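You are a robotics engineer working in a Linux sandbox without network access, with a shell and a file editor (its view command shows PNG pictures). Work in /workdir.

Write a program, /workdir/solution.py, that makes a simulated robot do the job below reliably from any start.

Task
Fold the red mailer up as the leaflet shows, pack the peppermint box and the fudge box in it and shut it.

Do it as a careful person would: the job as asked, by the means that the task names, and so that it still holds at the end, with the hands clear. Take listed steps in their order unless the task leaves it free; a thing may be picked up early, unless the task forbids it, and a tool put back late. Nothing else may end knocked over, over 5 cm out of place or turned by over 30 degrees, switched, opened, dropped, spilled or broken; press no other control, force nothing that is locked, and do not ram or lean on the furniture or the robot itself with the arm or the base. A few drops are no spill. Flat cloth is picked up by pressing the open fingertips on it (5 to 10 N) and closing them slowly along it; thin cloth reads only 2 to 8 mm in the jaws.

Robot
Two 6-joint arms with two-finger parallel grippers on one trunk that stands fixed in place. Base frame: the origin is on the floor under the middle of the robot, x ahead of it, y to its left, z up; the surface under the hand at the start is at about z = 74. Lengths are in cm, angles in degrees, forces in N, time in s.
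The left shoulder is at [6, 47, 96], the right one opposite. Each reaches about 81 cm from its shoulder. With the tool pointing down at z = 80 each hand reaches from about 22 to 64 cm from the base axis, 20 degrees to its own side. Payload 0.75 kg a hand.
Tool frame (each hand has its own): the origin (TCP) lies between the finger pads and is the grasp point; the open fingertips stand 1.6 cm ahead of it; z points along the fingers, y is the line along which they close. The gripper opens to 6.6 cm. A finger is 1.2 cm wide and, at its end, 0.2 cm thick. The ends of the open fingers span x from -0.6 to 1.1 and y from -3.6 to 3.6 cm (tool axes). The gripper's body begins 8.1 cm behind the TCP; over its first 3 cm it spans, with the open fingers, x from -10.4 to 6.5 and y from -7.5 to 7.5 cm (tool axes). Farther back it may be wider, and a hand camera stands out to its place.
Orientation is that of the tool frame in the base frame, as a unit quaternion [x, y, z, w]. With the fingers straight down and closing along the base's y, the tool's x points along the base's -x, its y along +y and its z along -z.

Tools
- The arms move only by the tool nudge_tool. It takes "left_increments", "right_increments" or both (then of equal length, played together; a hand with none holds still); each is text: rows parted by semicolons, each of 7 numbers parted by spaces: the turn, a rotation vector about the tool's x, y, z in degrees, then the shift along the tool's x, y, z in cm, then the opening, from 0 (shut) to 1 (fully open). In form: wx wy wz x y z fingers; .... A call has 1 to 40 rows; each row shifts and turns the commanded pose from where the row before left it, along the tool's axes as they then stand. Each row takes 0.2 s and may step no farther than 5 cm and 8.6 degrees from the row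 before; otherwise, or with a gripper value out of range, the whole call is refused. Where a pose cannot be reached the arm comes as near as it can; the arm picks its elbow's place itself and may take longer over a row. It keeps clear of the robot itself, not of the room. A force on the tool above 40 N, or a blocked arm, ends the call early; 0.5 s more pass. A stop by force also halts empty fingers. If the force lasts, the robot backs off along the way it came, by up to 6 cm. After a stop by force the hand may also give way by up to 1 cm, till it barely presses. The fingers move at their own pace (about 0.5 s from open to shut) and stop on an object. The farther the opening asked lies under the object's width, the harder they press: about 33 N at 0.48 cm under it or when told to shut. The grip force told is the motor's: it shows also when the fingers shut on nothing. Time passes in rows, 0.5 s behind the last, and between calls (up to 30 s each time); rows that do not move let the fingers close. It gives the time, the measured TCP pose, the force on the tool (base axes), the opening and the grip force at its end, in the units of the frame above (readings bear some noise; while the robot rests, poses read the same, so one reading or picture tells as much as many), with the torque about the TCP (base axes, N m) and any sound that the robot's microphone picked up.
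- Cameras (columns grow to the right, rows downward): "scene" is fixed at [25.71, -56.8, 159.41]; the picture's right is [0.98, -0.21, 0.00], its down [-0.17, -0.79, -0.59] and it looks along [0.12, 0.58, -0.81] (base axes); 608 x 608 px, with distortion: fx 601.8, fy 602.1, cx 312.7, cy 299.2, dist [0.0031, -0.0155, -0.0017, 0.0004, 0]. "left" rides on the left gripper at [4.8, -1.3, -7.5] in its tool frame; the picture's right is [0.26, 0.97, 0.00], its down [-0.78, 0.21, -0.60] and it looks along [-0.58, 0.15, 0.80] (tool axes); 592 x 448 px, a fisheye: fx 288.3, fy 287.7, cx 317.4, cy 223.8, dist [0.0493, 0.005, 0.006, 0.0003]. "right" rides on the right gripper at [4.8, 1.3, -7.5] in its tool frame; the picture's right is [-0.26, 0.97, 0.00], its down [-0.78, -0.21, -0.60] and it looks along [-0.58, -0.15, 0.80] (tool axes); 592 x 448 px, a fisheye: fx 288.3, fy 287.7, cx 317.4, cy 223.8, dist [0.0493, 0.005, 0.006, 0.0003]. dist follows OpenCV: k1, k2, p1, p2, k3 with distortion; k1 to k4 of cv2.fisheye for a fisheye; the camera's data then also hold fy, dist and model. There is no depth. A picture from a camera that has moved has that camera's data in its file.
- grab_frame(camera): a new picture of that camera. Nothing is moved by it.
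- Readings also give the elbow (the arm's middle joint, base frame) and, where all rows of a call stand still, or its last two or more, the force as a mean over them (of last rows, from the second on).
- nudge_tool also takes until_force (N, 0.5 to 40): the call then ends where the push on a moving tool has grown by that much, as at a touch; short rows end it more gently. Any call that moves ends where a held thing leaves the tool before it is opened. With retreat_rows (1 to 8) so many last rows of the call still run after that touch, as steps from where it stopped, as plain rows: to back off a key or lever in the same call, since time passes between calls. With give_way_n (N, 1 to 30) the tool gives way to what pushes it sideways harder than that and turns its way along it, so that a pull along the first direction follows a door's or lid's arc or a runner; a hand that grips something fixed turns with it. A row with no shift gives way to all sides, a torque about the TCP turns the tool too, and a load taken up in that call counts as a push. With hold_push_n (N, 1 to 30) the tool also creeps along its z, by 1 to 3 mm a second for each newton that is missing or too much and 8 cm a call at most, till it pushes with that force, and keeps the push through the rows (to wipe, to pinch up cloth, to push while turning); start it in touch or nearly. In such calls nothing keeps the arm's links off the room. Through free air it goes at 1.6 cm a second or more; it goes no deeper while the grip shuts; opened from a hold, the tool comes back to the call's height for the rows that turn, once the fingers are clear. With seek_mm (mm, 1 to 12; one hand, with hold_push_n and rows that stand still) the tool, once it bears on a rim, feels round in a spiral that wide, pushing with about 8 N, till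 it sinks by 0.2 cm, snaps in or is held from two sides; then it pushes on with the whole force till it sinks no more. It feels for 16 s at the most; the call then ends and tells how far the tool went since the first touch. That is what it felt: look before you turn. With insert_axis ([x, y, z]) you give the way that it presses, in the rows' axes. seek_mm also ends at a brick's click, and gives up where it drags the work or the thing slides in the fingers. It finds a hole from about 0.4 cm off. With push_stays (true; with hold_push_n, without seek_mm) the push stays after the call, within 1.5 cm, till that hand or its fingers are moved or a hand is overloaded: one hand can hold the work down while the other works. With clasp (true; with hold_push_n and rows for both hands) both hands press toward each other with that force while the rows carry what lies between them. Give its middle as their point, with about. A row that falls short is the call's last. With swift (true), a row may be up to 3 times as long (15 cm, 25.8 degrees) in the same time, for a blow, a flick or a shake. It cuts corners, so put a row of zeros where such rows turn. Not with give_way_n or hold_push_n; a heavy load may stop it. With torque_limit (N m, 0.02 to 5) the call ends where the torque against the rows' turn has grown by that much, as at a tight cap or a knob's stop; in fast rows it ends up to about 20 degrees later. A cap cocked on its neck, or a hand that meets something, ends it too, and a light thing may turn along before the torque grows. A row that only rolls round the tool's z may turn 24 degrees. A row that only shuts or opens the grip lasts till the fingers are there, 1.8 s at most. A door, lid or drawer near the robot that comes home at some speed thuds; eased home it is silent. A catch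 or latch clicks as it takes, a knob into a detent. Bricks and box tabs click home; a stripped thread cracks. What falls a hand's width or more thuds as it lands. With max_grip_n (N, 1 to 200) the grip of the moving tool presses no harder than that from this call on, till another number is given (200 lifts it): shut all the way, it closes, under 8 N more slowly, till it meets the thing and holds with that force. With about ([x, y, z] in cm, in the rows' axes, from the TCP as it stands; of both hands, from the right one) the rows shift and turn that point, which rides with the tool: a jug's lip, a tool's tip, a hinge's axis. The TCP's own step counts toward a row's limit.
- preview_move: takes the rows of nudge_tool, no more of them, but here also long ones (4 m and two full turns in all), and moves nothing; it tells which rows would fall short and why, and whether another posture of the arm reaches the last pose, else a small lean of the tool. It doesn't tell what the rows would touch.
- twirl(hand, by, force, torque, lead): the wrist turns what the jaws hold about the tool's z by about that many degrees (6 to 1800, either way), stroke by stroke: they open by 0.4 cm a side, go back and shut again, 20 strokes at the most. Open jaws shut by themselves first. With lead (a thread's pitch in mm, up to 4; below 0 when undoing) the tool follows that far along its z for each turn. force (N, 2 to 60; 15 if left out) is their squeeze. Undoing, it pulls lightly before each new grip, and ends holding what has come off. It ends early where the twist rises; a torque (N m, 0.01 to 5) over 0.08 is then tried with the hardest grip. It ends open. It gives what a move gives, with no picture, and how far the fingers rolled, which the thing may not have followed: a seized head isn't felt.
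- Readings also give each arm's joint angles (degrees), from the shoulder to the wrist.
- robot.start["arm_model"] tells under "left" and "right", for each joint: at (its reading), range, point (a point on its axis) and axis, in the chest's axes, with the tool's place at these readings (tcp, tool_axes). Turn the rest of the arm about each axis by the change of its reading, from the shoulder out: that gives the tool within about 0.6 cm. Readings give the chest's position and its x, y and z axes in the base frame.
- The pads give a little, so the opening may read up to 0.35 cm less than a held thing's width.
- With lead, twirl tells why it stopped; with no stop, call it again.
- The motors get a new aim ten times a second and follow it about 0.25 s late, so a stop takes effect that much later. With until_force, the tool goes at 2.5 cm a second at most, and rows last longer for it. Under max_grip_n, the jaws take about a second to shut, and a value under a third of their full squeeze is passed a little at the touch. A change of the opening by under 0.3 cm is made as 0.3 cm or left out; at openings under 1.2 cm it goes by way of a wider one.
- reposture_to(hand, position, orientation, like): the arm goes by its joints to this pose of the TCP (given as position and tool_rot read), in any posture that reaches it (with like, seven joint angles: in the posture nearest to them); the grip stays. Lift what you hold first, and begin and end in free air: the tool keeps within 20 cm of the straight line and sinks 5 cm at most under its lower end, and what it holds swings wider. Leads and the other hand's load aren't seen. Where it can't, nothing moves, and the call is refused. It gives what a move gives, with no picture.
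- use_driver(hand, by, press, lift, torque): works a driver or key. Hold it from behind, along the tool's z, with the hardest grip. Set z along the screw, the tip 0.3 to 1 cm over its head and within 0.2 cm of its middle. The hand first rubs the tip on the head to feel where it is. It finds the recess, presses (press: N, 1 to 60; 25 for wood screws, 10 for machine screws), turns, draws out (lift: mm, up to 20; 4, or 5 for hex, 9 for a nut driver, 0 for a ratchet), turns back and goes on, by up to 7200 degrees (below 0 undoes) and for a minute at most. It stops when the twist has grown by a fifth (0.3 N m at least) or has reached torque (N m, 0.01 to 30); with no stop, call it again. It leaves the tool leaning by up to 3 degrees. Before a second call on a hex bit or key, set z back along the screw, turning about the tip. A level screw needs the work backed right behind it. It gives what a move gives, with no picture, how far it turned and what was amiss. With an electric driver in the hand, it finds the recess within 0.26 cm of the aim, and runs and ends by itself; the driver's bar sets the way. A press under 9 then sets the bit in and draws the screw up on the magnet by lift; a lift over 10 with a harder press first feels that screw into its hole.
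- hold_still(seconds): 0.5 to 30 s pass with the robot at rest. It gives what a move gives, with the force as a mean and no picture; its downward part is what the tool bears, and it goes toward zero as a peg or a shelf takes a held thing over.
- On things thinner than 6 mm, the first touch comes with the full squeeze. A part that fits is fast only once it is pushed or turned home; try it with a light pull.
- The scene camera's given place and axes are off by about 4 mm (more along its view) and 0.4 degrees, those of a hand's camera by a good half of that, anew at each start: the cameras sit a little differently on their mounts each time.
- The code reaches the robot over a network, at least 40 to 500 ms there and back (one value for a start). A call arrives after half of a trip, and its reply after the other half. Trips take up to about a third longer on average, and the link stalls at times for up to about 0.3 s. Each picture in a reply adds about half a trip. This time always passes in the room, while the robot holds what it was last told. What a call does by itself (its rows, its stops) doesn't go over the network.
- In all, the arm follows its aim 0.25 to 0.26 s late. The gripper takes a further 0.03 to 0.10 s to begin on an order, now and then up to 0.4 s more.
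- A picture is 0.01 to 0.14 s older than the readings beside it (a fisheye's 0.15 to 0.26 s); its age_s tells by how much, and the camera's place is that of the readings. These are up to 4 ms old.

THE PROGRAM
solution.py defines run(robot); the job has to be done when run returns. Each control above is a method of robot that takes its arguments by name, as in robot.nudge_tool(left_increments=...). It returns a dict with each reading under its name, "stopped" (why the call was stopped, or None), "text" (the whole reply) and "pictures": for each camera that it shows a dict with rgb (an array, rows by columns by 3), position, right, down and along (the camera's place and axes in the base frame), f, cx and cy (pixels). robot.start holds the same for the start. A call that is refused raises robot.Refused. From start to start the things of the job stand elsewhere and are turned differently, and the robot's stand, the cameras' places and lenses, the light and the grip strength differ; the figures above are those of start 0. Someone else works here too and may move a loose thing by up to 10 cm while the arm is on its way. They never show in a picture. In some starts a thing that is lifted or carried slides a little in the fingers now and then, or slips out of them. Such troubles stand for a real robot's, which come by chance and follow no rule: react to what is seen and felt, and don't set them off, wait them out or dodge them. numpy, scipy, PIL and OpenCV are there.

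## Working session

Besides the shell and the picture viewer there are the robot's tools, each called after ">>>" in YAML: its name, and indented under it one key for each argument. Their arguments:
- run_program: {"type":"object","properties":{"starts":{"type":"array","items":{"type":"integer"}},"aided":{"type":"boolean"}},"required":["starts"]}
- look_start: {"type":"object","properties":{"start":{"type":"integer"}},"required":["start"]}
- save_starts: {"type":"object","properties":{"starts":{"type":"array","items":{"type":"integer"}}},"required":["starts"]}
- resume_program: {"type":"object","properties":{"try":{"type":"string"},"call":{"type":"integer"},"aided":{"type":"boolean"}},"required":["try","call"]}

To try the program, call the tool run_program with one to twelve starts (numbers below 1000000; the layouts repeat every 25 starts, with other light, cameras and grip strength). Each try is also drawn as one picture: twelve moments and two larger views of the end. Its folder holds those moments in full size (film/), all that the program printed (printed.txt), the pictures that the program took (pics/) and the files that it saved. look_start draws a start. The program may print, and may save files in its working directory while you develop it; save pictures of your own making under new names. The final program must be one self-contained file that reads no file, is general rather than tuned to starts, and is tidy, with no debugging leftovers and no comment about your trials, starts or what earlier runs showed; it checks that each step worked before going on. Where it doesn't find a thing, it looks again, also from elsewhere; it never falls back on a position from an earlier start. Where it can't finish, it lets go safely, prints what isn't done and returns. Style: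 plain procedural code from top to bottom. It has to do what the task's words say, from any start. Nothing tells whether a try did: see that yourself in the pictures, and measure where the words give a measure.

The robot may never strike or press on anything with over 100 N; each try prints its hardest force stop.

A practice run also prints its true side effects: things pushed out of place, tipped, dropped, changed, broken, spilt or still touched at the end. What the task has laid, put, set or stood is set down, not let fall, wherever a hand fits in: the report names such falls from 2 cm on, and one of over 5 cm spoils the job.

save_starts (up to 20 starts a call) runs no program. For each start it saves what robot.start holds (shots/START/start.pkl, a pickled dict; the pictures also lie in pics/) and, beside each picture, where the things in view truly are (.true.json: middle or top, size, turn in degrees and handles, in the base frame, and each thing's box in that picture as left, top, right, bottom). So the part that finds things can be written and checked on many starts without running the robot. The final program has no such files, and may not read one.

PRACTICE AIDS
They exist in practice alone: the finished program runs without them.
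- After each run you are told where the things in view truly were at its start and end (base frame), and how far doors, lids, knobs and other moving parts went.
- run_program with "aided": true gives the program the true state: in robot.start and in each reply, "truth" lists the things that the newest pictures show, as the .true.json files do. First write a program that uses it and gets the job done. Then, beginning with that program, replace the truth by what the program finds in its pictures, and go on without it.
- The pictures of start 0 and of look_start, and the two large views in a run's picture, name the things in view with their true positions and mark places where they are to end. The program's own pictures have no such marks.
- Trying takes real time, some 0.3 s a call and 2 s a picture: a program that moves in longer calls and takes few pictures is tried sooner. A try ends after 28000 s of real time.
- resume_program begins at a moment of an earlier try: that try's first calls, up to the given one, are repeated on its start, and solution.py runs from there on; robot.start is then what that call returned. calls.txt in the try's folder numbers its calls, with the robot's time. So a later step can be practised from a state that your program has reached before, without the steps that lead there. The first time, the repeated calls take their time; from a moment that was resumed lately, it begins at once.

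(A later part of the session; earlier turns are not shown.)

```bash
cd /workdir; cat src/c_see.py src/d_survey.py
```

```text
# ---------------------------------------------------------------- the mailer's shape
CARD = 0.3
FLOOR, EAR, SIDE_WALL, WING = 5.65, 9.49, 9.82, 8.7


def both_halves(points):
    return points + [(u, -v) for u, v in points[::-1]]


def panel_table():
    """For each panel of the flat blank: its parent, a point of its crease, its outward direction, its outline."""
    table = {'floor': (None, (FLOOR, 0), (-1, 0), both_halves([(-FLOOR, SIDE_WALL), (FLOOR, SIDE_WALL)])),
             'front': ('floor', (-FLOOR, 0), (-1, 0), both_halves([(-11.97, 9.7), (-FLOOR, 9.7)])),
             'back': ('floor', (FLOOR, 0), (1, 0), both_halves([(FLOOR, 9.7), (11.96, 9.7)])),
             'lid': ('back', (11.96, 0), (1, 0), both_halves([(11.96, 8.9), (23, 8.9)])),
             'flap': ('lid', (23, 0), (1, 0),
                      both_halves([(23, 8.36), (26.75, 8.35), (27.56, 7.99), (28.48, 7.18), (28.8, 6.37)]))}
    ear = [(5.95, EAR), (5.95, 14.4), (6.3, 14.87), (10.17, 14.87), (11.57, 12.45), (11.76, 9.81), (11.76, EAR)]
    wing = [(12.1, WING), (12.34, 9.82), (12.95, 11), (13.94, 12.2), (16.82, 14.25), (20.44, 14.23), (22.41, WING)]
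    for hand, s in SIDE.items():
        for name, parent, crease, outline in (
                ('front ear', 'front', EAR, [(-u, v) for u, v in ear]), ('back ear', 'back', EAR, ear),
                ('wing', 'lid', WING, wing),
                ('outer', 'floor', SIDE_WALL, [(-5.84, SIDE_WALL), (-5.81, 16.13), (5.81, 16.13), (5.84, SIDE_WALL)]),
                ('top', hand + ' outer', 16.13, [(-5.42, 16.13), (-5.4, 16.8), (5.4, 16.8), (5.42, 16.13)]),
                ('inner', hand + ' top', 16.8, [(-5.38, 16.8), (-5.12, 23.07), (5.12, 23.07), (5.38, 16.8)])):
            table[hand + ' ' + name] = parent, (0, s * crease), (0, s), [(u, s * v) for u, v in outline]
    return table


def rim_of(outline):
    """Points round a panel's two faces, and the rim's direction at each."""
    points, ways = [], []
    for a, b in zip(A(outline), np.roll(outline, -1, 0)):
        n = int(np.linalg.norm(b - a) / 0.5) + 1
        points += [a + (b - a) * i / n for i in range(n)]
        ways += [unit(b - a) * (0 < i < n and n > 2) for i in range(n)]
    return (A([[*p, z] for z in (0, CARD) for p in points]), A([[*w, 0] for z in (0, CARD) for w in ways]))


PANELS = panel_table()
RIMS = {name: rim_of(PANELS[name][3]) for name in PANELS}


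def panel_frames(fold):
    """Turn and shift of each panel from its place in the flat blank, for crease angles in degrees."""
    frames = {None: (np.eye(3), np.zeros(3))}
    for name, (parent, crease, outward, _) in PANELS.items():
        R0, t0 = frames[parent]
        R, pivot = turned(A([outward[1], -outward[0], 0]) * fold.get(name, 0) * RAD), A([*crease, CARD / 2])
        frames[name] = R0 @ R, t0 + R0 @ (pivot - R @ pivot)
    return frames


def on_panel(name, point, **changed):
    """Where a point of the flat blank is, with the creases as known or as changed."""
    R, t = panel_frames({**S['fold'], **changed})[name]
    return R @ A(point, float) + t


def riding(name, st, **changed):
    """A stance given on the flat blank, carried along with a panel."""
    R, t = panel_frames({**S['fold'], **changed})[name]
    return R @ st[0] + t, R @ st[1], st[2], R @ st[3]


def rim_points(fold):
    frames = panel_frames(fold)
    return (np.vstack([points @ frames[name][0].T + frames[name][1] for name, (points, _) in RIMS.items()]),
            np.vstack([ways @ frames[name][0].T for name, (_, ways) in RIMS.items()]))


def place_mailer(x, y, angle):
    S['origin'], S['axes'] = A([x, y, S['origin'][2]]), rz(angle)


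def mailer_place():
    return A([*S['origin'][:2], np.arctan2(S['axes'][1, 0], S['axes'][0, 0])])


# ---------------------------------------------------------------- seeing
def pixels(cam, q):
    """Picture places of points given in the camera's axes."""
    d = cam['dist']
    if cam['model'] == 'fisheye':
        r = np.hypot(q[..., 0], q[..., 1]) + 1e-9
        a = np.arctan2(r, q[..., 2])
        b = np.minimum(a, 1.5) ** 2
        k = a * (1 + b * (d[0] + b * (d[1] + b * (d[2] + b * d[3])))) / r
        x, y = q[..., 0] * k, q[..., 1] * k
    else:
        x, y = q[..., 0] / q[..., 2], q[..., 1] / q[..., 2]
        r2 = np.minimum(x * x + y * y, 2)
        k = 1 + d[0] * r2 + d[1] * r2 ** 2 + d[4] * r2 ** 3
        x, y = x * k + 2 * d[2] * x * y + d[3] * (r2 + 2 * x * x), y * k + d[2] * (r2 + 2 * y * y) + 2 * d[3] * x * y
    return np.stack([cam['f'] * x + cam['cx'], cam['fy'] * y + cam['cy']], -1)


def camera_pose(view):
    """Where the camera truly was, in the base frame, by the calibration so far."""
    p = A(view['position'], float)
    R = Rot.from_matrix(np.stack([view['right'], view['down'], view['along']], 1)).as_matrix()
    if view['name'] == 'scene':
        shift = S['scene_shift']
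        return p + shift[:3], turned(shift[3:]) @ R
    arm = S['arm'][view['name']]
    p0, R0 = chain(view['name'], view['q'])[:2]
    p1, R1 = chain(view['name'], view['q'] + arm['offset'])[:2]
    p, R = p1 + R1 @ R0.T @ (p - p0), R1 @ R0.T @ R
    return p + R @ arm['mount'][:3], R @ turned(arm['mount'][3:])


def camera_at_mailer(view):
    p, R = camera_pose(view)
    return S['axes'].T @ (p - S['origin']), S['axes'].T @ R


def prepared(picture, name):
    """The picture with maps of what is red and of what is too light to be the robot."""
    view = dict(picture, name=name, q=None if name == 'scene' else read_joints(name))
    rgb = view['rgb'].astype(np.float32)
    view['red'] = cv2.GaussianBlur((rgb[..., 0] - np.maximum(rgb[..., 1], 0.9 * rgb[..., 2])) / (rgb[..., 0] + 25),
                                   (0, 0), 0.7)
    grey, card = rgb.mean(2), view['red'] > 0.35
    view['light'] = (grey > 0.75 * (np.median(grey[card]) if card.any() else 70)).astype(np.float32)
    view['votes'] = np.where(view['red'] > 0.33, 1, -view['light'] * (view['red'] < 0.25))
    return view


def look(*names):
    """Takes a picture with each camera once the arms are at rest."""
    wait(0.5)
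    return [prepared(heed(S['robot'].grab_frame(camera=name))['pictures'][name], name) for name in names]


def sample(image, uv):
    return map_coordinates(image, [uv[..., 1], uv[..., 0]], order=1, mode='constant', cval=np.nan)


def find_blank(views):
    """Slides the flat blank's shape over a plan of what is red; returns how well it fits."""
    cell = 0.5
    X, Y = np.meshgrid(np.arange(-10, 90, cell), np.arange(-60, 60, cell), indexing='ij')
    table = np.stack([X, Y, np.full(X.shape, S['origin'][2] + CARD)], -1)
    votes = np.zeros(X.shape, np.float32)
    for view in views:
        p, R = camera_pose(view)
        q = (table - p) @ R
        votes += (q[..., 2] > 1) * np.nan_to_num(sample(view['votes'], pixels(view, q)))
    votes = np.clip(votes, -1, 1)
    best = (-np.inf,)
    for angle in np.arange(-180, 180, 3) * RAD:
        shape = np.zeros((133, 133), np.float32)
        for panel in PANELS.values():
            cv2.fillPoly(shape, [np.round((panel[3] @ rz(angle)[:2, :2].T)[:, ::-1] / cell + 66).astype(np.int32)], 1)
        shape = 2 * shape - cv2.dilate(shape, np.ones((9, 9)))
        score = cv2.matchTemplate(votes, shape, cv2.TM_CCORR) / np.abs(shape).sum()
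        i, j = np.unravel_index(score.argmax(), score.shape)
        best = max(best, (score[i, j], X[i + 66, 0], Y[0, j + 66], angle))
    place_mailer(*best[1:])
    return best[0]


def drawn(view, uv):
    """The mailer's shape in the picture, from the picture places of its rim points."""
    mask, first = np.zeros(view['red'].shape, np.uint8), 0
    for points, _ in RIMS.values():
        under, over = np.round(uv[first:first + len(points)] * 16).astype(np.int32).reshape(2, -1, 2)
        first += len(points)
        for shape in ([under], [over], [under, over]):
            cv2.fillPoly(mask, shape, 1, shift=4)
    return mask.astype(np.float32)


def red_edges(view, p, R, reach):
    """Rim points that stand against the background, where red ends near each, and the edge's normal."""
    points, ways = rim_points(S['fold'])
    uv = pixels(view, (points - p) @ R)
    mask = drawn(view, uv)
    along = pixels(view, (points + 0.05 * ways - p) @ R) - uv
    n = along[:, ::-1] * [1, -1] / (np.linalg.norm(along, axis=1)[:, None] + 1e-9)
    n *= np.sign(sample(mask, uv - 2 * n) - sample(mask, uv + 2 * n))[:, None]
    n = np.nan_to_num(n)
    chosen = np.flatnonzero((sample(mask, uv + 1.5 * n) < 0.3) & (sample(mask, uv + 5 * n) < 0.1)
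                            & (sample(mask, uv - 4 * n) > 0.9))
    uv, n = uv[chosen], n[chosen]
    s = np.arange(-reach - 3, reach + 3.01, 0.5)
    lines = uv[:, None] + s[None, :, None] * n[:, None]
    red, light = sample(view['red'], lines), np.nan_to_num(sample(view['light'], lines))
    drop = np.nan_to_num(red[:, :-8] - red[:, 8:]) * (light[:, 8:] > 0.5) * (np.nan_to_num(red[:, :-8]) > 0.3)
    i, j = np.arange(len(uv)), np.argmax(drop * (1 - 0.3 * np.abs(s[4:-4]) / (reach + 3)), 1)
    near = red[i[:, None], np.clip(j[:, None] + np.arange(-1, 10), 0, len(s) - 1)]
    share = np.clip((near - near[:, -1:]) / (near[:, :1] - near[:, -1:] + 1e-9), 0, 1)
    offset = s[j + 4] - 2.75 + 0.5 * share.sum(1)
    found = (drop[i, j] > 0.2) & np.isfinite(offset)
    return chosen[found], (uv + np.nan_to_num(offset)[:, None] * n)[found], n[found]


def edge_misses(view, p, R, points):
    chosen, uv, n = view['edges']
    return ((pixels(view, (points[chosen] - p) @ R) - uv) * n).sum(1)


def robust_fit(misses, x, spread, scale, rounds=4):
    """Gauss-Newton on misses(x), blind to misses far over scale, with x held near 0 by its spread."""
    prior = np.diag(1 / A(spread) ** 2)
    for _ in range(rounds):
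        r = misses(x)
        J = np.stack([(misses(x + 1e-5 * e) - r) / 1e-5 for e in np.eye(len(x))], 1)
        w = 1 / (1 + (r / scale) ** 2) / scale ** 2
        x = x - np.linalg.solve(J.T @ (J * w[:, None]) + prior, J.T @ (w * r) + prior @ x)
    return x


def match_blank(view):
    """Fits the camera's pose to the flat blank and keeps the edges that agree; False if too few do."""
    p, R = camera_at_mailer(view)
    points, x = rim_points(S['fold'])[0], np.zeros(6)

    def misses(x):
        return edge_misses(view, p + x[:3], turned(x[3:]) @ R, points)
    for reach in (36, 30, 20, 12, 8, 5, 3, 3):
        view['edges'] = red_edges(view, p + x[:3], turned(x[3:]) @ R, reach)
        if len(view['edges'][0]) < 30:
            return False
        x = robust_fit(misses, x, [1.5, 1.5, 1, 0.06, 0.06, 0.06], reach / 4)
    close = np.abs(misses(x)) < 0.8
    view['edges'] = [column[close] for column in view['edges']]
    return close.sum() >= 70 and close.mean() > 0.7


def calibrate(views):
    """Fits joint offsets, camera mounts and the blank's place; returns how many views then agree."""
    place, points = mailer_place(), rim_points(S['fold'])[0]

    def misses(x):
        for i, hand in enumerate(HANDS):
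            S['arm'][hand].update(offset=x[12 * i:12 * i + 6], mount=x[12 * i + 6:12 * i + 12])
        S['scene_shift'] = x[24:30]
        place_mailer(*(place + x[30:]))
        return [edge_misses(view, *camera_at_mailer(view), points) for view in views]
    arm = [0.7 * RAD] * 3 + [2 * RAD] * 3 + [0.2] * 3 + [0.2 * RAD] * 3
    spread = arm + arm + [0.6] * 3 + [0.4 * RAD] * 3 + [5, 5, 0.2]
    x = np.zeros(len(spread))
    for scale in (20, 5, 1.5):
        x = robust_fit(lambda x: np.concatenate(misses(x)), x, A(spread) / 4, scale, rounds=2)
    note('calibrated', A([np.median(np.abs(each)) for each in misses(x)]))
    return sum(np.median(np.abs(each)) < 1 for each in misses(x))


def overlap(views, fold):
    """How much red, less background, the mailer's shape covers with these crease angles."""
    points, score = rim_points(fold)[0], 0
    for view in views:
        p, R = camera_at_mailer(view)
        score += (drawn(view, pixels(view, (points - p) @ R)) * view['votes']).sum()
    return score


def scan(views, choices):
    """Of several dicts of crease angles, takes on the one that suits the pictures best."""
    S['fold'].update(max(choices, key=lambda choice: overlap(views, {**S['fold'], **choice})))


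def fit_widely(views):
    """Tries the mailer's shape at places all round the known one and takes the best."""
    def score(place):
        place_mailer(*place)
        return overlap(views, S['fold'])
    shifts = np.arange(-10, 11, 2.5)
    places = [mailer_place() + [x, y, angle * RAD] for x in shifts for y in shifts for angle in (-16, 0, 16)]
    place_mailer(*max(places, key=score))


def fit_roughly(views):
    """Shifts and turns the mailer step by step while its shape covers more red."""
    place = mailer_place()

    def score(x):
        place_mailer(*(place + x * [1, 1, 3 * RAD]))
        return overlap(views, S['fold']) - 12 * x @ x
    x = np.zeros(3)
    best = score(x)
    for size in (2, 1, 0.5, 0.25):
        for _ in range(8):
            before = best
            for change in np.vstack([np.eye(3), -np.eye(3)]) * size:
                value = score(x + change)
                if value > best:
                    best, x = value, x + change
            if best == before:
                break
    score(x)


def fit_mailer(views, creases=()):
    """Fits the mailer's place and the named creases to the pictures; returns the share of edges that agree."""
    place, fold = mailer_place(), dict(S['fold'])
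    cameras = [camera_pose(view) for view in views]

    def misses(x):
        place_mailer(*(place + x[:3]))
        S['fold'].update({name: fold[name] + change / RAD for name, change in zip(creases, x[3:])})
        points = rim_points(S['fold'])[0] @ S['axes'].T + S['origin']
        return np.concatenate([edge_misses(view, *camera, points) for view, camera in zip(views, cameras)])
    x = np.zeros(3 + len(creases))
    for reach in (24, 16, 10, 6, 4, 3):
        for view in views:
            view['edges'] = red_edges(view, *camera_at_mailer(view), reach)
        x = robust_fit(misses, x, [0.4, 0.4, 0.03] + [0.06] * len(creases), max(reach / 4, 1.2), rounds=3)
        close = np.abs(misses(x)) < 2
    return close.sum() / (len(close) + 10)


# ---------------------------------------------------------------- finding the mailer
# A viewpoint is u, v (to the hand's own side), z, and the hand's lean, swing and roll in the base frame.
OVER_BLANK, OVER_FRONT, OVER_CORNER, BESIDE = (5, 13, 14, 20), (-6, 5, 16, 12), (-6, 13, 16, 20), (-1, 17, 9, 55)
SURVEY = ((0, 13, 22, 15, 0, 0), (6, 12, 12, 25, 25, 40), (-2, 14, 9, 20, -10, 90), (2, 18, 8, 45, -25, 30),
          (9, 16, 10, 20, 0, -25), (0, 10, 11, 15, 60, 0), (1, 14, 14, 40, -30, 80))


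def viewing(hand, u, v, z, *lean):
    return stance((u, SIDE[hand] * v, z), S['axes'].T @ leaning(hand, *lean), 1)


def survey_views():
    """Pictures of the flat blank from many postures of both hands."""
    views = []
    for u, v, z, *lean in SURVEY:
        x, y = (S['origin'] + u * S['axes'][:, 0])[:2]
        if tried(move_together, {hand: [from_base((x, y + SIDE[hand] * v, z), leaning(hand, *lean), 1)]
                                 for hand in HANDS}, 3.5):
            settle(*HANDS)
            views += look(*HANDS)
    return [view for view in views + look('scene') if match_blank(view)]


def survey():
    """Finds the flat blank and calibrates the arms and cameras on its outline."""
    views = [prepared(picture, name) for name, picture in S['robot'].start['pictures'].items()]
    for x in (30, 38, 26, 34):
        if find_blank(views) > 0.45:
            views = survey_views()
            keep('survey', views)
            if len(views) >= 9 and calibrate(views) >= max(9, len(views) - 2):
                return
        note('RETRY survey', len(views))
        move_together({hand: [from_base((x, SIDE[hand] * 16, 27), DOWN, 1)] for hand in HANDS}, step=3.5)
        views = look('scene', *HANDS)
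    raise Trouble('the mailer is not to be seen')


def angles_of(crease, *angles):
    return [{crease: angle} for angle in angles]


def refit(views, creases, choices):
    """Takes the best of each list of choices, then fits place and creases; False if the pictures disagree."""
    place = mailer_place()
    for options in choices:
        scan(views, options)
    fit_roughly(views)
    for options in choices:
        scan(views, options)
    fold, agreement = dict(S['fold']), fit_mailer(views, creases)
    belief('fit %.2f' % agreement); keep('fit', views)
    if agreement > (0.75 if fold['front'] == 0 else 0.52):
        return True
    note('RETRY fit', agreement)
    place_mailer(*place)
    S['fold'] = fold
    return False


def check(hand, creases=(), *choices):
    """Brings the held mailer's place and creases up to date with what one hand sees from where it is."""
    settle(hand)
    return refit(look(hand), creases, choices)


def locate(hands, viewpoint, creases=(), *choices):
    """Looks for the loose mailer where it was; if it is not there, more widely and from higher up."""
    for attempt in range(5):
        tried(move_together, {hand: [shifted(viewing(hand, *viewpoint), 1.5 * attempt * UP)] for hand in hands}, 3.5)
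        settle(*hands)
        views, before = look(*hands), mailer_place()
        if not refit(views, creases, choices):
            fit_widely(views + look('scene'))
        elif np.linalg.norm((mailer_place() - before)[:2]) < 4:
            return views
    raise Trouble('the mailer is not to be seen')
```

```bash
cd /workdir; cat src/e_hold.py src/f_fold.py
```

```text
# ---------------------------------------------------------------- holding and shifting the mailer
def set_grip(hand, opening, squeeze=200):
    return move(hand, shifted(aimed(hand), 0, opening=opening), squeeze=squeeze)


def pinches(hand, layers):
    """Whether one layer of card, or a double one, is between the shut fingers."""
    return 0.08 < width(hand) < 0.45 if layers == 1 else 0.5 < width(hand) < 1.1


def pinch(hand, grip, layers, opening=0.8):
    """Comes at a grip along the fingers and shuts them; tells whether the card is in them."""
    move(hand, drawn_back(grip, 4, opening), drawn_back(grip, 0, opening), step=1.2)
    settle(hand, tries=1)
    move(hand, grip, squeeze=200)
    state('pinched')
    return pinches(hand, layers)


def back_off(hand, by, opening=0.8):
    set_grip(hand, opening)
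    move(hand, drawn_back(aimed(hand), by), step=1.2)


def withdraw(*hands):
    """Lets go and leaves the mailer, wherever a step broke off."""
    for hand in hands:
        tried(back_off, hand, 6, 0.7)
        here = aimed(hand)
        tried(move, hand, shifted(here, [0, SIDE[hand] * 2, max(14 - here[0][2], 0)], opening=1))


def stand_by(*hands):
    """Raises the hands and takes them to their own sides."""
    move_together({hand: [shifted(aimed(hand), max(16 - aimed(hand)[0][2], 0) * UP, opening=1),
                          from_base((28, SIDE[hand] * 35, 20), DOWN, 1)] for hand in hands}, step=3.5, squeeze=200)


def press_down(stances, force):
    """Sets shut fingertips down on their points from above and keeps them pressed there."""
    for height, step in ((1.2, 2.5), (0.45, 0.3), (-0.1, 0.1)):
        move_together({hand: [shifted(st, height * UP)] for hand, st in stances.items()}, step=step)
    move_together({hand: [pressing(hand, force)] for hand in stances}, step=0.05)


def set_down(hand, force):
    """Lowers what is held until the table bears it."""
    for _ in range(3):
        move(hand, pressing(hand, force), step=0.1)


def lift_off(*hands, by=3):
    move_together({hand: [shifted(where(hand), 0), shifted(where(hand), UP)] for hand in hands}, step=0.5)
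    move_together({hand: [shifted(aimed(hand), (by - 1) * UP)] for hand in hands})


def hold_down(hand, u, v, lean):
    st = stance([u, v, CARD + 0.1], leaning(hand, lean, 0, 90))
    move(hand, shifted(st, 8 * UP))
    press_down({hand: st}, 8)


def carried(st, place):
    """A stance as it will be when the mailer has been taken to a place (x, y, angle)."""
    R = S['axes'].T @ rz(place[2])
    return S['axes'].T @ (A([*place[:2], S['origin'][2]]) - S['origin']) + R @ st[0], R @ st[1], st[2], R @ st[3]


def drag(goal):
    """Slides the flat mailer toward a place under two fingertips."""
    u, v = (8.5, 12.3) if S['fold']['left back ear'] + S['fold']['right back ear'] < 10 else (2, 12.5)
    press_down({hand: stance([u, SIDE[hand] * v, CARD + 0.05], S['axes'].T @ leaning(hand, 25)) for hand in HANDS}, 7)
    places = np.linspace(mailer_place(), goal, 6)[1:]
    move_together({hand: [(carried(aimed(hand), place)[0], *aimed(hand)[1:]) for place in places] for hand in HANDS},
                  step=0.8)
    lift_off(*HANDS)
    place_mailer(*goal)


def is_at(place, slack):
    return np.all(np.abs(mailer_place() - place) < slack * A([0.8, 1.2, 2.5 * RAD]))


def drag_to(place, slack):
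    for attempt in range(6):
        if is_at(place, slack + attempt / 3):
            return
        if not tried(drag, place):
            withdraw(*HANDS)
        locate(HANDS, OVER_BLANK)
    raise Trouble('the mailer does not slide')


def wall_grip(hand, u, z, lean, opening=0.0):
    """The stance that pinches a double side wall, leaning back and with its bulky side away from the lid."""
    return stance([u, SIDE[hand] * EAR, z], ry(-lean * RAD) @ leaning(hand, 0, 0, 180), opening)


def take_wall(hand, u=-1.2, z=4, lean=34):
    grip = wall_grip(hand, u, z, lean)
    for attempt in range(3):
        move(hand, drawn_back(grip, 7, 0.6))
        if tried(pinch, hand, grip, 2, 0.6):
            return
        withdraw(hand)
        locate([hand], OVER_CORNER)
    raise Trouble('the %s side wall cannot be taken' % hand)


def carry_to(hand, place):
    """Takes the mailer, held by a wall, to another place just above the table; tells whether it is still held."""
    path = [carried(shifted(aimed(hand), 0.4 * UP), key) for key in np.linspace(mailer_place(), place, 6)]
    move(hand, *path, shifted(path[-1], -0.4 * UP), step=0.7)
    place_mailer(*place)
    return pinches(hand, 2)


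def fetch(hand, viewpoint, place, slack):
    """Makes sure that the folded mailer stands at a place, and leaves the hand at a viewpoint."""
    for attempt in range(4):
        locate([hand], viewpoint, ('lid',))
        if is_at(place, slack + attempt / 2):
            return
        take_wall(hand)
        tried(carry_to, hand, place)
        back_off(hand, 8)
    raise Trouble('the mailer cannot be brought within reach')


# ---------------------------------------------------------------- the back ears
FLAT_PLACE = A([31.2, -4, -2 * RAD])


def lift_ear(hand):
    """Bends a flat back ear up: one fingertip, set on the table, closes onto the cut edge and carries it up."""
    outward, R = A([0., SIDE[hand], 0]), leaning(hand, 7)
    outside = stance((8.3, SIDE[hand] * 15.5, 0), R, 1, SIDE[hand])
    move(hand, shifted(outside, 8 * UP), shifted(outside, 1.5 * UP))
    settle(hand, tries=1)
    move(hand, shifted(outside, 0.6 * UP), step=0.3)
    move(hand, shifted(outside, -0.2 * UP), step=0.1)
    set_grip(hand, 0, squeeze=15)
    state('closed', [hand])
    start, opening = where(hand)[0], max(width(hand) / (2 * JAW) - 0.2, 0.1)
    S['arm'][hand]['opening'] = opening
    ways = [np.cos(a) * outward + np.sin(a) * UP for a in np.linspace(4, 48, 12) * RAD]
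    move(hand, *[(start + 5.38 * (way - outward), R, opening, -8 * way) for way in ways], step=0.16, squeeze=7)
    state('arc', [hand])
    set_grip(hand, 1)
    move(hand, shifted(aimed(hand), 2.7 * outward), step=1)


def lay_ear_over(hand):
    """Goes under a lifted back ear and lays it right over, so that it springs back to upright."""
    s, ear = SIDE[hand], hand + ' back ear'

    def at(angle, reach=3.9):
        point = on_panel(ear, (8.3, s * (EAR + reach), 0), **{ear: angle})
        return stance(point, leaning(hand, np.interp(angle, [50, 130], [45, 25])), 0.6, s)
    hold_down(other(hand), 8.3, -s * 3, 22)
    if S['fold'][ear] < 15:
        lift_ear(hand)
    move(hand, at(22, 8), at(7, 7))
    move(hand, at(9, 5), at(18, 4.2), *map(at, np.linspace(30, 174, 17)), step=0.6)
    state('pushed')
    wait(3)
    move(hand, *map(at, np.linspace(174, 75, 10)), step=0.8)
    move(hand, drawn_back(aimed(hand), 9))
    lift_off(other(hand), by=12)


def fold_back_ear(hand):
    ear = hand + ' back ear'
    for attempt in range(5):
        drag_to(FLAT_PLACE, 2.5)
        if not tried(lay_ear_over, hand):
            withdraw(*HANDS)
        locate(HANDS, OVER_BLANK, (), angles_of(ear, 0, 10, 20, 35, 55, 100))
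        if S['fold'][ear] == 100:
            return
        note('RETRY', ear, S['fold'][ear])
    raise Trouble('the %s does not fold' % ear)


def lay_out():
    """Slides the blank to where both hands can work on it."""
    locate(HANDS, OVER_BLANK)
    drag_to(FLAT_PLACE, 1)


# ---------------------------------------------------------------- the front wall
def ear_grip(hand, angle, lag, shallow=0):
    """The stance that pinches a folded back ear with the back wall at an angle; the hand leans by that less lag."""
    ear = hand + ' back ear'
    point = on_panel(ear, (8.7, SIDE[hand] * (EAR + 2.7), CARD / 2), back=angle, floor=0, **{ear: 90})
    return drawn_back(stance(point, ry((lag - angle) * RAD) @ leaning(hand, 0)), shallow)


def swing_back_wall(hand, start, end, *grip):
    move(hand, *[ear_grip(hand, angle, *grip) for angle in np.linspace(start, end, 19)], step=0.5)


def front_grip(hand, tip, angle, height=3.75):
    """The stance that pinches the front wall from its top edge, with the floor tipped up by some angle."""
    s = SIDE[hand]
    R = tool([np.cos(4 * RAD), -s * np.sin(4 * RAD), 0], [0, 0, s])
    return riding('front', stance((-FLOOR - height, s * 1.4, CARD / 2), R), floor=tip, front=angle)


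def front_approach(hand, tip, short, opening):
    """The hand short of the tipped, unfolded front wall, steep enough to clear the robot's platform."""
    point = on_panel('front', (-9.4 - short, SIDE[hand] * 1.4, CARD / 2), floor=tip, front=0)
    return stance(point, front_grip(hand, 63, 0)[1], opening)


def tip_up(hand):
    """Creases the back wall by its ear, then lays it down again, which tips floor and front wall off the table."""
    helper, start = other(hand), S['fold']['back']
    hold_down(helper, -4.5, SIDE[helper] * 3, 30)
    move(hand, drawn_back(ear_grip(hand, start, 30), 7, 0.8))
    if not pinch(hand, ear_grip(hand, start, 30), 1):
        return False
    swing_back_wall(hand, start, 85, 30)
    state('raised')
    wait(15)
    swing_back_wall(hand, 85, 46, 30)
    lift_off(helper, by=12)
    move(helper, front_approach(helper, 42, 7, 1))
    swing_back_wall(hand, 46, -2, 30)
    return pinches(hand, 1)


def take_front_wall(hand):
    for attempt in range(3):
        scan(look(hand), [{'floor': tip, 'back': tip} for tip in range(26, 58)])
        tip = S['fold']['floor']
        state('tipped %d' % tip)
        move(hand, front_approach(hand, tip, 4, 0.75), front_approach(hand, tip, 0, 0.75), step=1.2)
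        set_grip(hand, 0)
        state('pinched')
        if pinches(hand, 1):
            return True
        note('RETRY front pinch')
        set_grip(hand, 0.75)
        move(hand, front_approach(hand, 42, 7, 1), step=1.2)
    return False


def overfold_front_wall(hand):
    """Bends the front wall far over, so that it stays nearly upright, and holds the mailer by it."""
    helper, s, tip = other(hand), SIDE[hand], S['fold']['floor']
    set_grip(helper, 0.8)
    move(helper, shifted(aimed(helper), 6 * UP), shifted(aimed(helper), [0, -s * 16, 9]))
    settle(helper)

    def carry(keys, height, press):
        steps = [key for a, b in zip(keys, keys[1:]) for key in np.linspace(a, b, 6)[1:]]
        move(hand, *[shifted(carried(front_grip(hand, *key[:2], height), key[2:]), 0, -press * UP) for key in steps],
             step=0.6)
        place_mailer(*keys[-1][2:])
        state('carried')
        if not pinches(hand, 1):
            raise Trouble('the front wall slipped out of the fingers')
    near, there = (30.5, s * 5, s * 8 * RAD), (36, s * 2, s * 10 * RAD)
    carry([(tip - 4, 67 - tip, *mailer_place()), (25, 58, 32, *near[1:]), (8, 84, *near), (3, 90, *near)], 3.75, 0)
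    set_down(hand, 5)
    height = where(hand)[0][2] - CARD / 2
    carry([(0, 93, *near), (0, 125, *near), (0, 148, *near)], height, 3)
    for _ in range(2):
        tried(set_down, hand, 7)
        wait(30)
        state('held')
    carry([(0, 148, *near), (2, 105, *near), (2, 100, *there), (0, 88, *there)], height, 0)
    S['fold'].update(floor=0, front=88, back=18)
    grip = shifted(aimed(hand), 0, -3 * UP)
    leaned = [pivoted(grip, drawn_back(grip, 0.8)[0], rx(-s * lean * RAD)) for lean in (0, 26, 23)]
    move(hand, *leaned, squeeze=8)
    move(hand, leaned[-1], squeeze=200)
    set_down(hand, 3)


def fold_front_wall():
    for attempt in range(3):
        if tried(tip_up, 'right') and tried(take_front_wall, 'left'):
            return overfold_front_wall('left')
        note('RETRY tip up')
        withdraw(*HANDS)
        S['fold']['floor'] = 0
        locate(HANDS, OVER_BLANK, (), angles_of('back', *range(0, 50, 4)))
        drag_to(FLAT_PLACE, 2.5)
    raise Trouble('the front wall cannot be taken')


# ---------------------------------------------------------------- the front ears and the back wall
BACK_UPRIGHT = 88


def sweep_and_clamp(hand, path, point):
    """One finger of the open gripper sweeps a tab round; closing then clamps it against its wall, at a point."""
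    move(hand, path[0], step=1.2)
    move(hand, *path[1:], step=0.6)
    state('swept')
    move(hand, stance(point, path[0][1]), step=0.4, squeeze=10)
    set_grip(hand, 0)
    state('clamped')
    return pinches(hand, 2)


def ear_sweep(hand):
    return [stance((u, SIDE[hand] * v, 3), leaning(hand, 30, 0, 90), 0.85, -SIDE[hand])
            for u, v in ((-8.6, 12.6), (-6.3, 12.6), (-3.6, 12.2), (-2, 10.2), (-1.9, 8), (-2.6, 6.5))]


def clamp_front_ear(hand):
    s = SIDE[hand]
    for attempt in range(3):
        move(hand, shifted(ear_sweep(hand)[0], [3, s * 4, 10], opening=1))
        check(hand, ('front', 'back'))
        move(hand, shifted(ear_sweep(hand)[0], [0, s * 2, 4]))
        if tried(sweep_and_clamp, hand, ear_sweep(hand), (-5.45, s * 6.5, 3)):
            S['fold'][hand + ' front ear'] = 172
            return
        note('RETRY front ear')
        withdraw(hand)
    raise Trouble('the %s front ear does not fold' % hand)


def leave_front_ear(hand):
    move(hand, *ear_sweep(hand)[:2:-1], step=0.6)
    move(hand, shifted(aimed(hand), [0, SIDE[hand] * 5, 10], opening=1))
    S['fold'][hand + ' front ear'] = 100


def raise_back_wall(hand):
    """Pinches a back ear and turns the back wall upright by it, with the hand's camera clear of the front wall."""
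    def grip(angle, lean=26):
        return ear_grip(hand, angle, min(angle + lean, 57), 0.7)
    for attempt in range(3):
        move(hand, drawn_back(grip(S['fold']['back'], 15), 7.3, 1))
        check(hand, ('back', hand + ' back ear'), angles_of('back', *range(8, 90, 6)))
        back = S['fold']['back']
        if tried(pinch, hand, grip(back), 1):
            if back < 31:
                move(hand, *map(grip, np.linspace(back, 31, 4)), step=0.2, squeeze=8)
                set_grip(hand, 0)
                state('lifted')
            swing_back_wall(hand, max(back, 31), BACK_UPRIGHT, 57, 0.7)
            move(hand, shifted(aimed(hand), -0.2 * UP), step=0.1)
            S['fold'].update({'back': BACK_UPRIGHT, hand + ' back ear': 90})
            state('back upright')
            return
        note('RETRY back ear')
        back_off(hand, 8)
    raise Trouble('the %s back ear cannot be taken' % hand)


def stand_back_wall(hand):
    """Folds the far front ear in, then holds the back wall just short of upright, clear of the side wall's top."""
    helper = other(hand)
    for attempt in range(3):
        clamp_front_ear(helper)
        back_off(hand, 7)
        raise_back_wall(hand)
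        leave_front_ear(helper)
        check(helper, ('front', 'back', helper + ' front ear', helper + ' back ear'),
              angles_of('back', *range(46, 100, 6)))
        miss = BACK_UPRIGHT - S['fold']['back']
        if abs(miss) < 9 and pinches(hand, 1):
            if abs(miss) > 1.5:
                move(hand, pivoted(aimed(hand), A([FLOOR, 0, CARD / 2]), ry(-miss * RAD)), step=0.2)
            S['fold']['back'] = BACK_UPRIGHT
            return
        note('RETRY back wall', miss)
        S['fold']['back'] = 40
    raise Trouble('the back wall does not stand')


# ---------------------------------------------------------------- the side walls
# Angles of the outer wall, the top strip and the inner wall in the shapes that a side wall rests in.
FLAT, LIFTED, STANDING, HALF_ROLLED, CLOSED = (0, 0, 0), (22, 2, 1), (48, 5, 3), (52, 36, 72), (90, 88, 92)
# Angles of the inner wall as it is rolled down, and how far from its crease the finger is then.
ROLL = (30, 5.1), (48, 5.4), (62, 5.5)


def side_creases(hand, shape):
    return {hand + ' ' + name: angle for name, angle in zip(('outer', 'top', 'inner'), shape)}


def on_side(hand, shape, u, reach):
    """A point on the outer face of an inner wall."""
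    return on_panel(hand + ' inner', (u, SIDE[hand] * (16.8 + reach), 0), **side_creases(hand, shape))


def start_side(hand):
    """Goes under a side wall while the other hand tips the mailer, and bends it up until it stays standing."""
    s, helper = SIDE[hand], other(hand)

    def at(outer, bend, lean):
        R = ry(-np.interp(outer, [35, 88], [0, 22]) * RAD) @ leaning(hand, lean)
        return stance(on_side(hand, (outer, bend, bend), -2, 4.4), R, 0.6, s)
    under, grip = stance([-2, s * 22, 0.6], leaning(hand, 45), 0.6, s), aimed(helper)
    path = [at(*key) for key in ((8, 4, 45), (20, 5, 45), (35, 7, 45), (55, 8, 40), (75, 9, 30), (88, 14, 20))]
    move(hand, shifted(under, [0, s * 4, 7]), shifted(under, [0, s * 3.5, 0.5]))
    move(helper, shifted(pivoted(grip, A([0, -s * SIDE_WALL, 0]), rx(s * 5 * RAD)), 0.2 * UP), step=0.3)
    try:
        settle(hand, tries=1)
        move(hand, shifted(under, [0, s * 2, 0]), under, path[0], step=0.6)
        state('under')
    finally:
        move(helper, grip, step=0.3)
    move(hand, *path[1:], step=0.6)
    state('pushed')
    wait(3)
    move(hand, *path[:1:-1], step=1)
    move(hand, shifted(aimed(hand), [0, s * 4, 7]))


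def rolling(hand, shape, reach=4.8, backed=False):
    """The stance with the inner finger on the inner wall, and the outer one wide open or backing the outer wall."""
    point = on_side(hand, shape, 0, reach)
    opening = (SIDE_WALL + 0.5 - abs(point[1])) / (2 * JAW) if backed else 1
    return stance(point, wall_grip(hand, 0, 0, 14)[1], opening, SIDE[hand])


def roll_side(hand):
    """Pushes a standing side wall upright and rolls its inner wall over the ears."""
    first = shifted(rolling(hand, (42, 3, 3)), [0, SIDE[hand] * 2.5, 0])
    move(hand, shifted(first, 7 * UP), first)
    settle(hand, tries=2)
    shapes = (60, 7, 7), (75, 9, 9), (88, 15, 12), (89, 45, 12), (88, 70, 12), (88, 95, 12)
    move(hand, *[rolling(hand, shape) for shape in shapes], step=0.6)
    move(hand, *[rolling(hand, (88, 95, inner), reach) for inner, reach in ROLL], step=0.6)
    close_side(hand)


def roll_side_again(hand):
    """Pushes a half rolled side wall upright with the outer finger, so that the inner one comes onto it."""
    s = SIDE[hand]
    R = ry(-14 * RAD) @ leaning(hand, 24, 0, 204)
    move(hand, stance((0, s * 19, 12), R, 1, -s), stance((0, s * 18, 4.5), R, 1, -s))
    settle(hand, tries=1)
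    move(hand, stance((0, s * 10.3, 5.2), R, 0.9, -s), step=0.5)
    state('upright')
    move(hand, *[rolling(hand, (88, 95, inner), reach, True) for inner, reach in ((12, 4.6), *ROLL)], step=0.25)
    close_side(hand)


def close_side(hand):
    """Draws the inner wall's foot across the floor, pinches the double wall and strokes its tabs into their slots."""
    s, R = SIDE[hand], wall_grip(hand, 0, 0, 14)[1]
    state('rolled')
    for v, opening in ((7.4, 0.6), (7.72, 0.4), (8.04, 0.3), (8.36, 0.2), (8.54, 0.2)):
        move(hand, stance((0, s * v, 1.2), R, min(opening, aimed(hand)[2]), s), step=0.25, squeeze=200)
    state('drawn')
    move(hand, stance((0, s * EAR, 1.2), R), step=0.25, squeeze=10)
    wait(1)
    state('pinched g%.0f' % S['reading'][hand + '_grip_force'])
    for force in (12, 17, 22, 24):
        if S['clicks'] or where(hand)[0][2] < 0.6:
            break
        move(hand, pressing(hand, force), step=0.05, squeeze=10)
        wait(0.5)
        state('stroked %d' % S['clicks'])
    move(hand, pressing(hand, 0))
    v = where(hand)[0][1]
    set_grip(hand, 0.5)
    move(hand, stance((0.3, v, 9), R, 0.5), step=1)
    state('released')


def press_side(hand):
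    """Presses on the top of a closed side wall, which takes its tabs home."""
    top = stance((-1, SIDE[hand] * 9.3, 6.7), ry(-22 * RAD) @ leaning(hand, 0, 0, 90))
    move(hand, shifted(top, 2.5 * UP))
    settle(hand, tries=2)
    move(hand, shifted(top, 0.8 * UP), step=0.6)
    move(hand, shifted(top, -0.1 * UP), step=0.15)
    for force in (10, 18):
        move(hand, pressing(hand, force), step=0.05)
        state('pressed %d' % S['clicks'])
    lift_off(hand)


def fold_side(hand):
    """Folds a side wall, step by step as it is seen to stand, until its tabs have clicked and are pressed home."""
    steps = {FLAT: start_side, LIFTED: start_side, STANDING: roll_side, HALF_ROLLED: roll_side_again,
             CLOSED: press_side}
    S['clicks'], presses, clicked = 0, 0, False
    for attempt in range(12):
        move(hand, shifted(aimed(hand), max(13 - aimed(hand)[0][2], 0) * UP, opening=1), viewing(hand, *OVER_CORNER))
        check(hand, (), [side_creases(hand, shape) for shape in steps])
        shape = tuple(S['fold'][name] for name in side_creases(hand, FLAT))
        state('seen %s' % (shape,))
        if shape == CLOSED and (clicked and presses or presses == 3):
            S['fold'].update({hand + ' front ear': 90, hand + ' back ear': 90})
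            return
        clicked = S['clicks'] > 0
        if not tried(steps[shape], hand):
            withdraw(hand)
        presses = presses + 1 if shape == CLOSED else 0
    raise Trouble('the %s side wall does not lock' % hand)


def hand_over(hand):
    """Takes the mailer by the finished side wall, turns it for the other hand, and has that fold its front ear."""
    helper = other(hand)
    take_wall(hand, 0, 3, 14)
    back_off(helper, 7)
    move(helper, shifted(aimed(helper), [0, SIDE[helper] * 6, 6]))
    if not carry_to(hand, A([38, SIDE[hand] * 2, SIDE[hand] * 9 * RAD])):
        raise Trouble('the mailer slipped out of the fingers')
    S['fold'][helper + ' back ear'] = 95
    clamp_front_ear(helper)
    wait(3)
    leave_front_ear(helper)


def set_out_for_packing(hand):
    carry_to(hand, PACKING_PLACE)
    back_off(hand, 9)
    stand_by(*HANDS)
```

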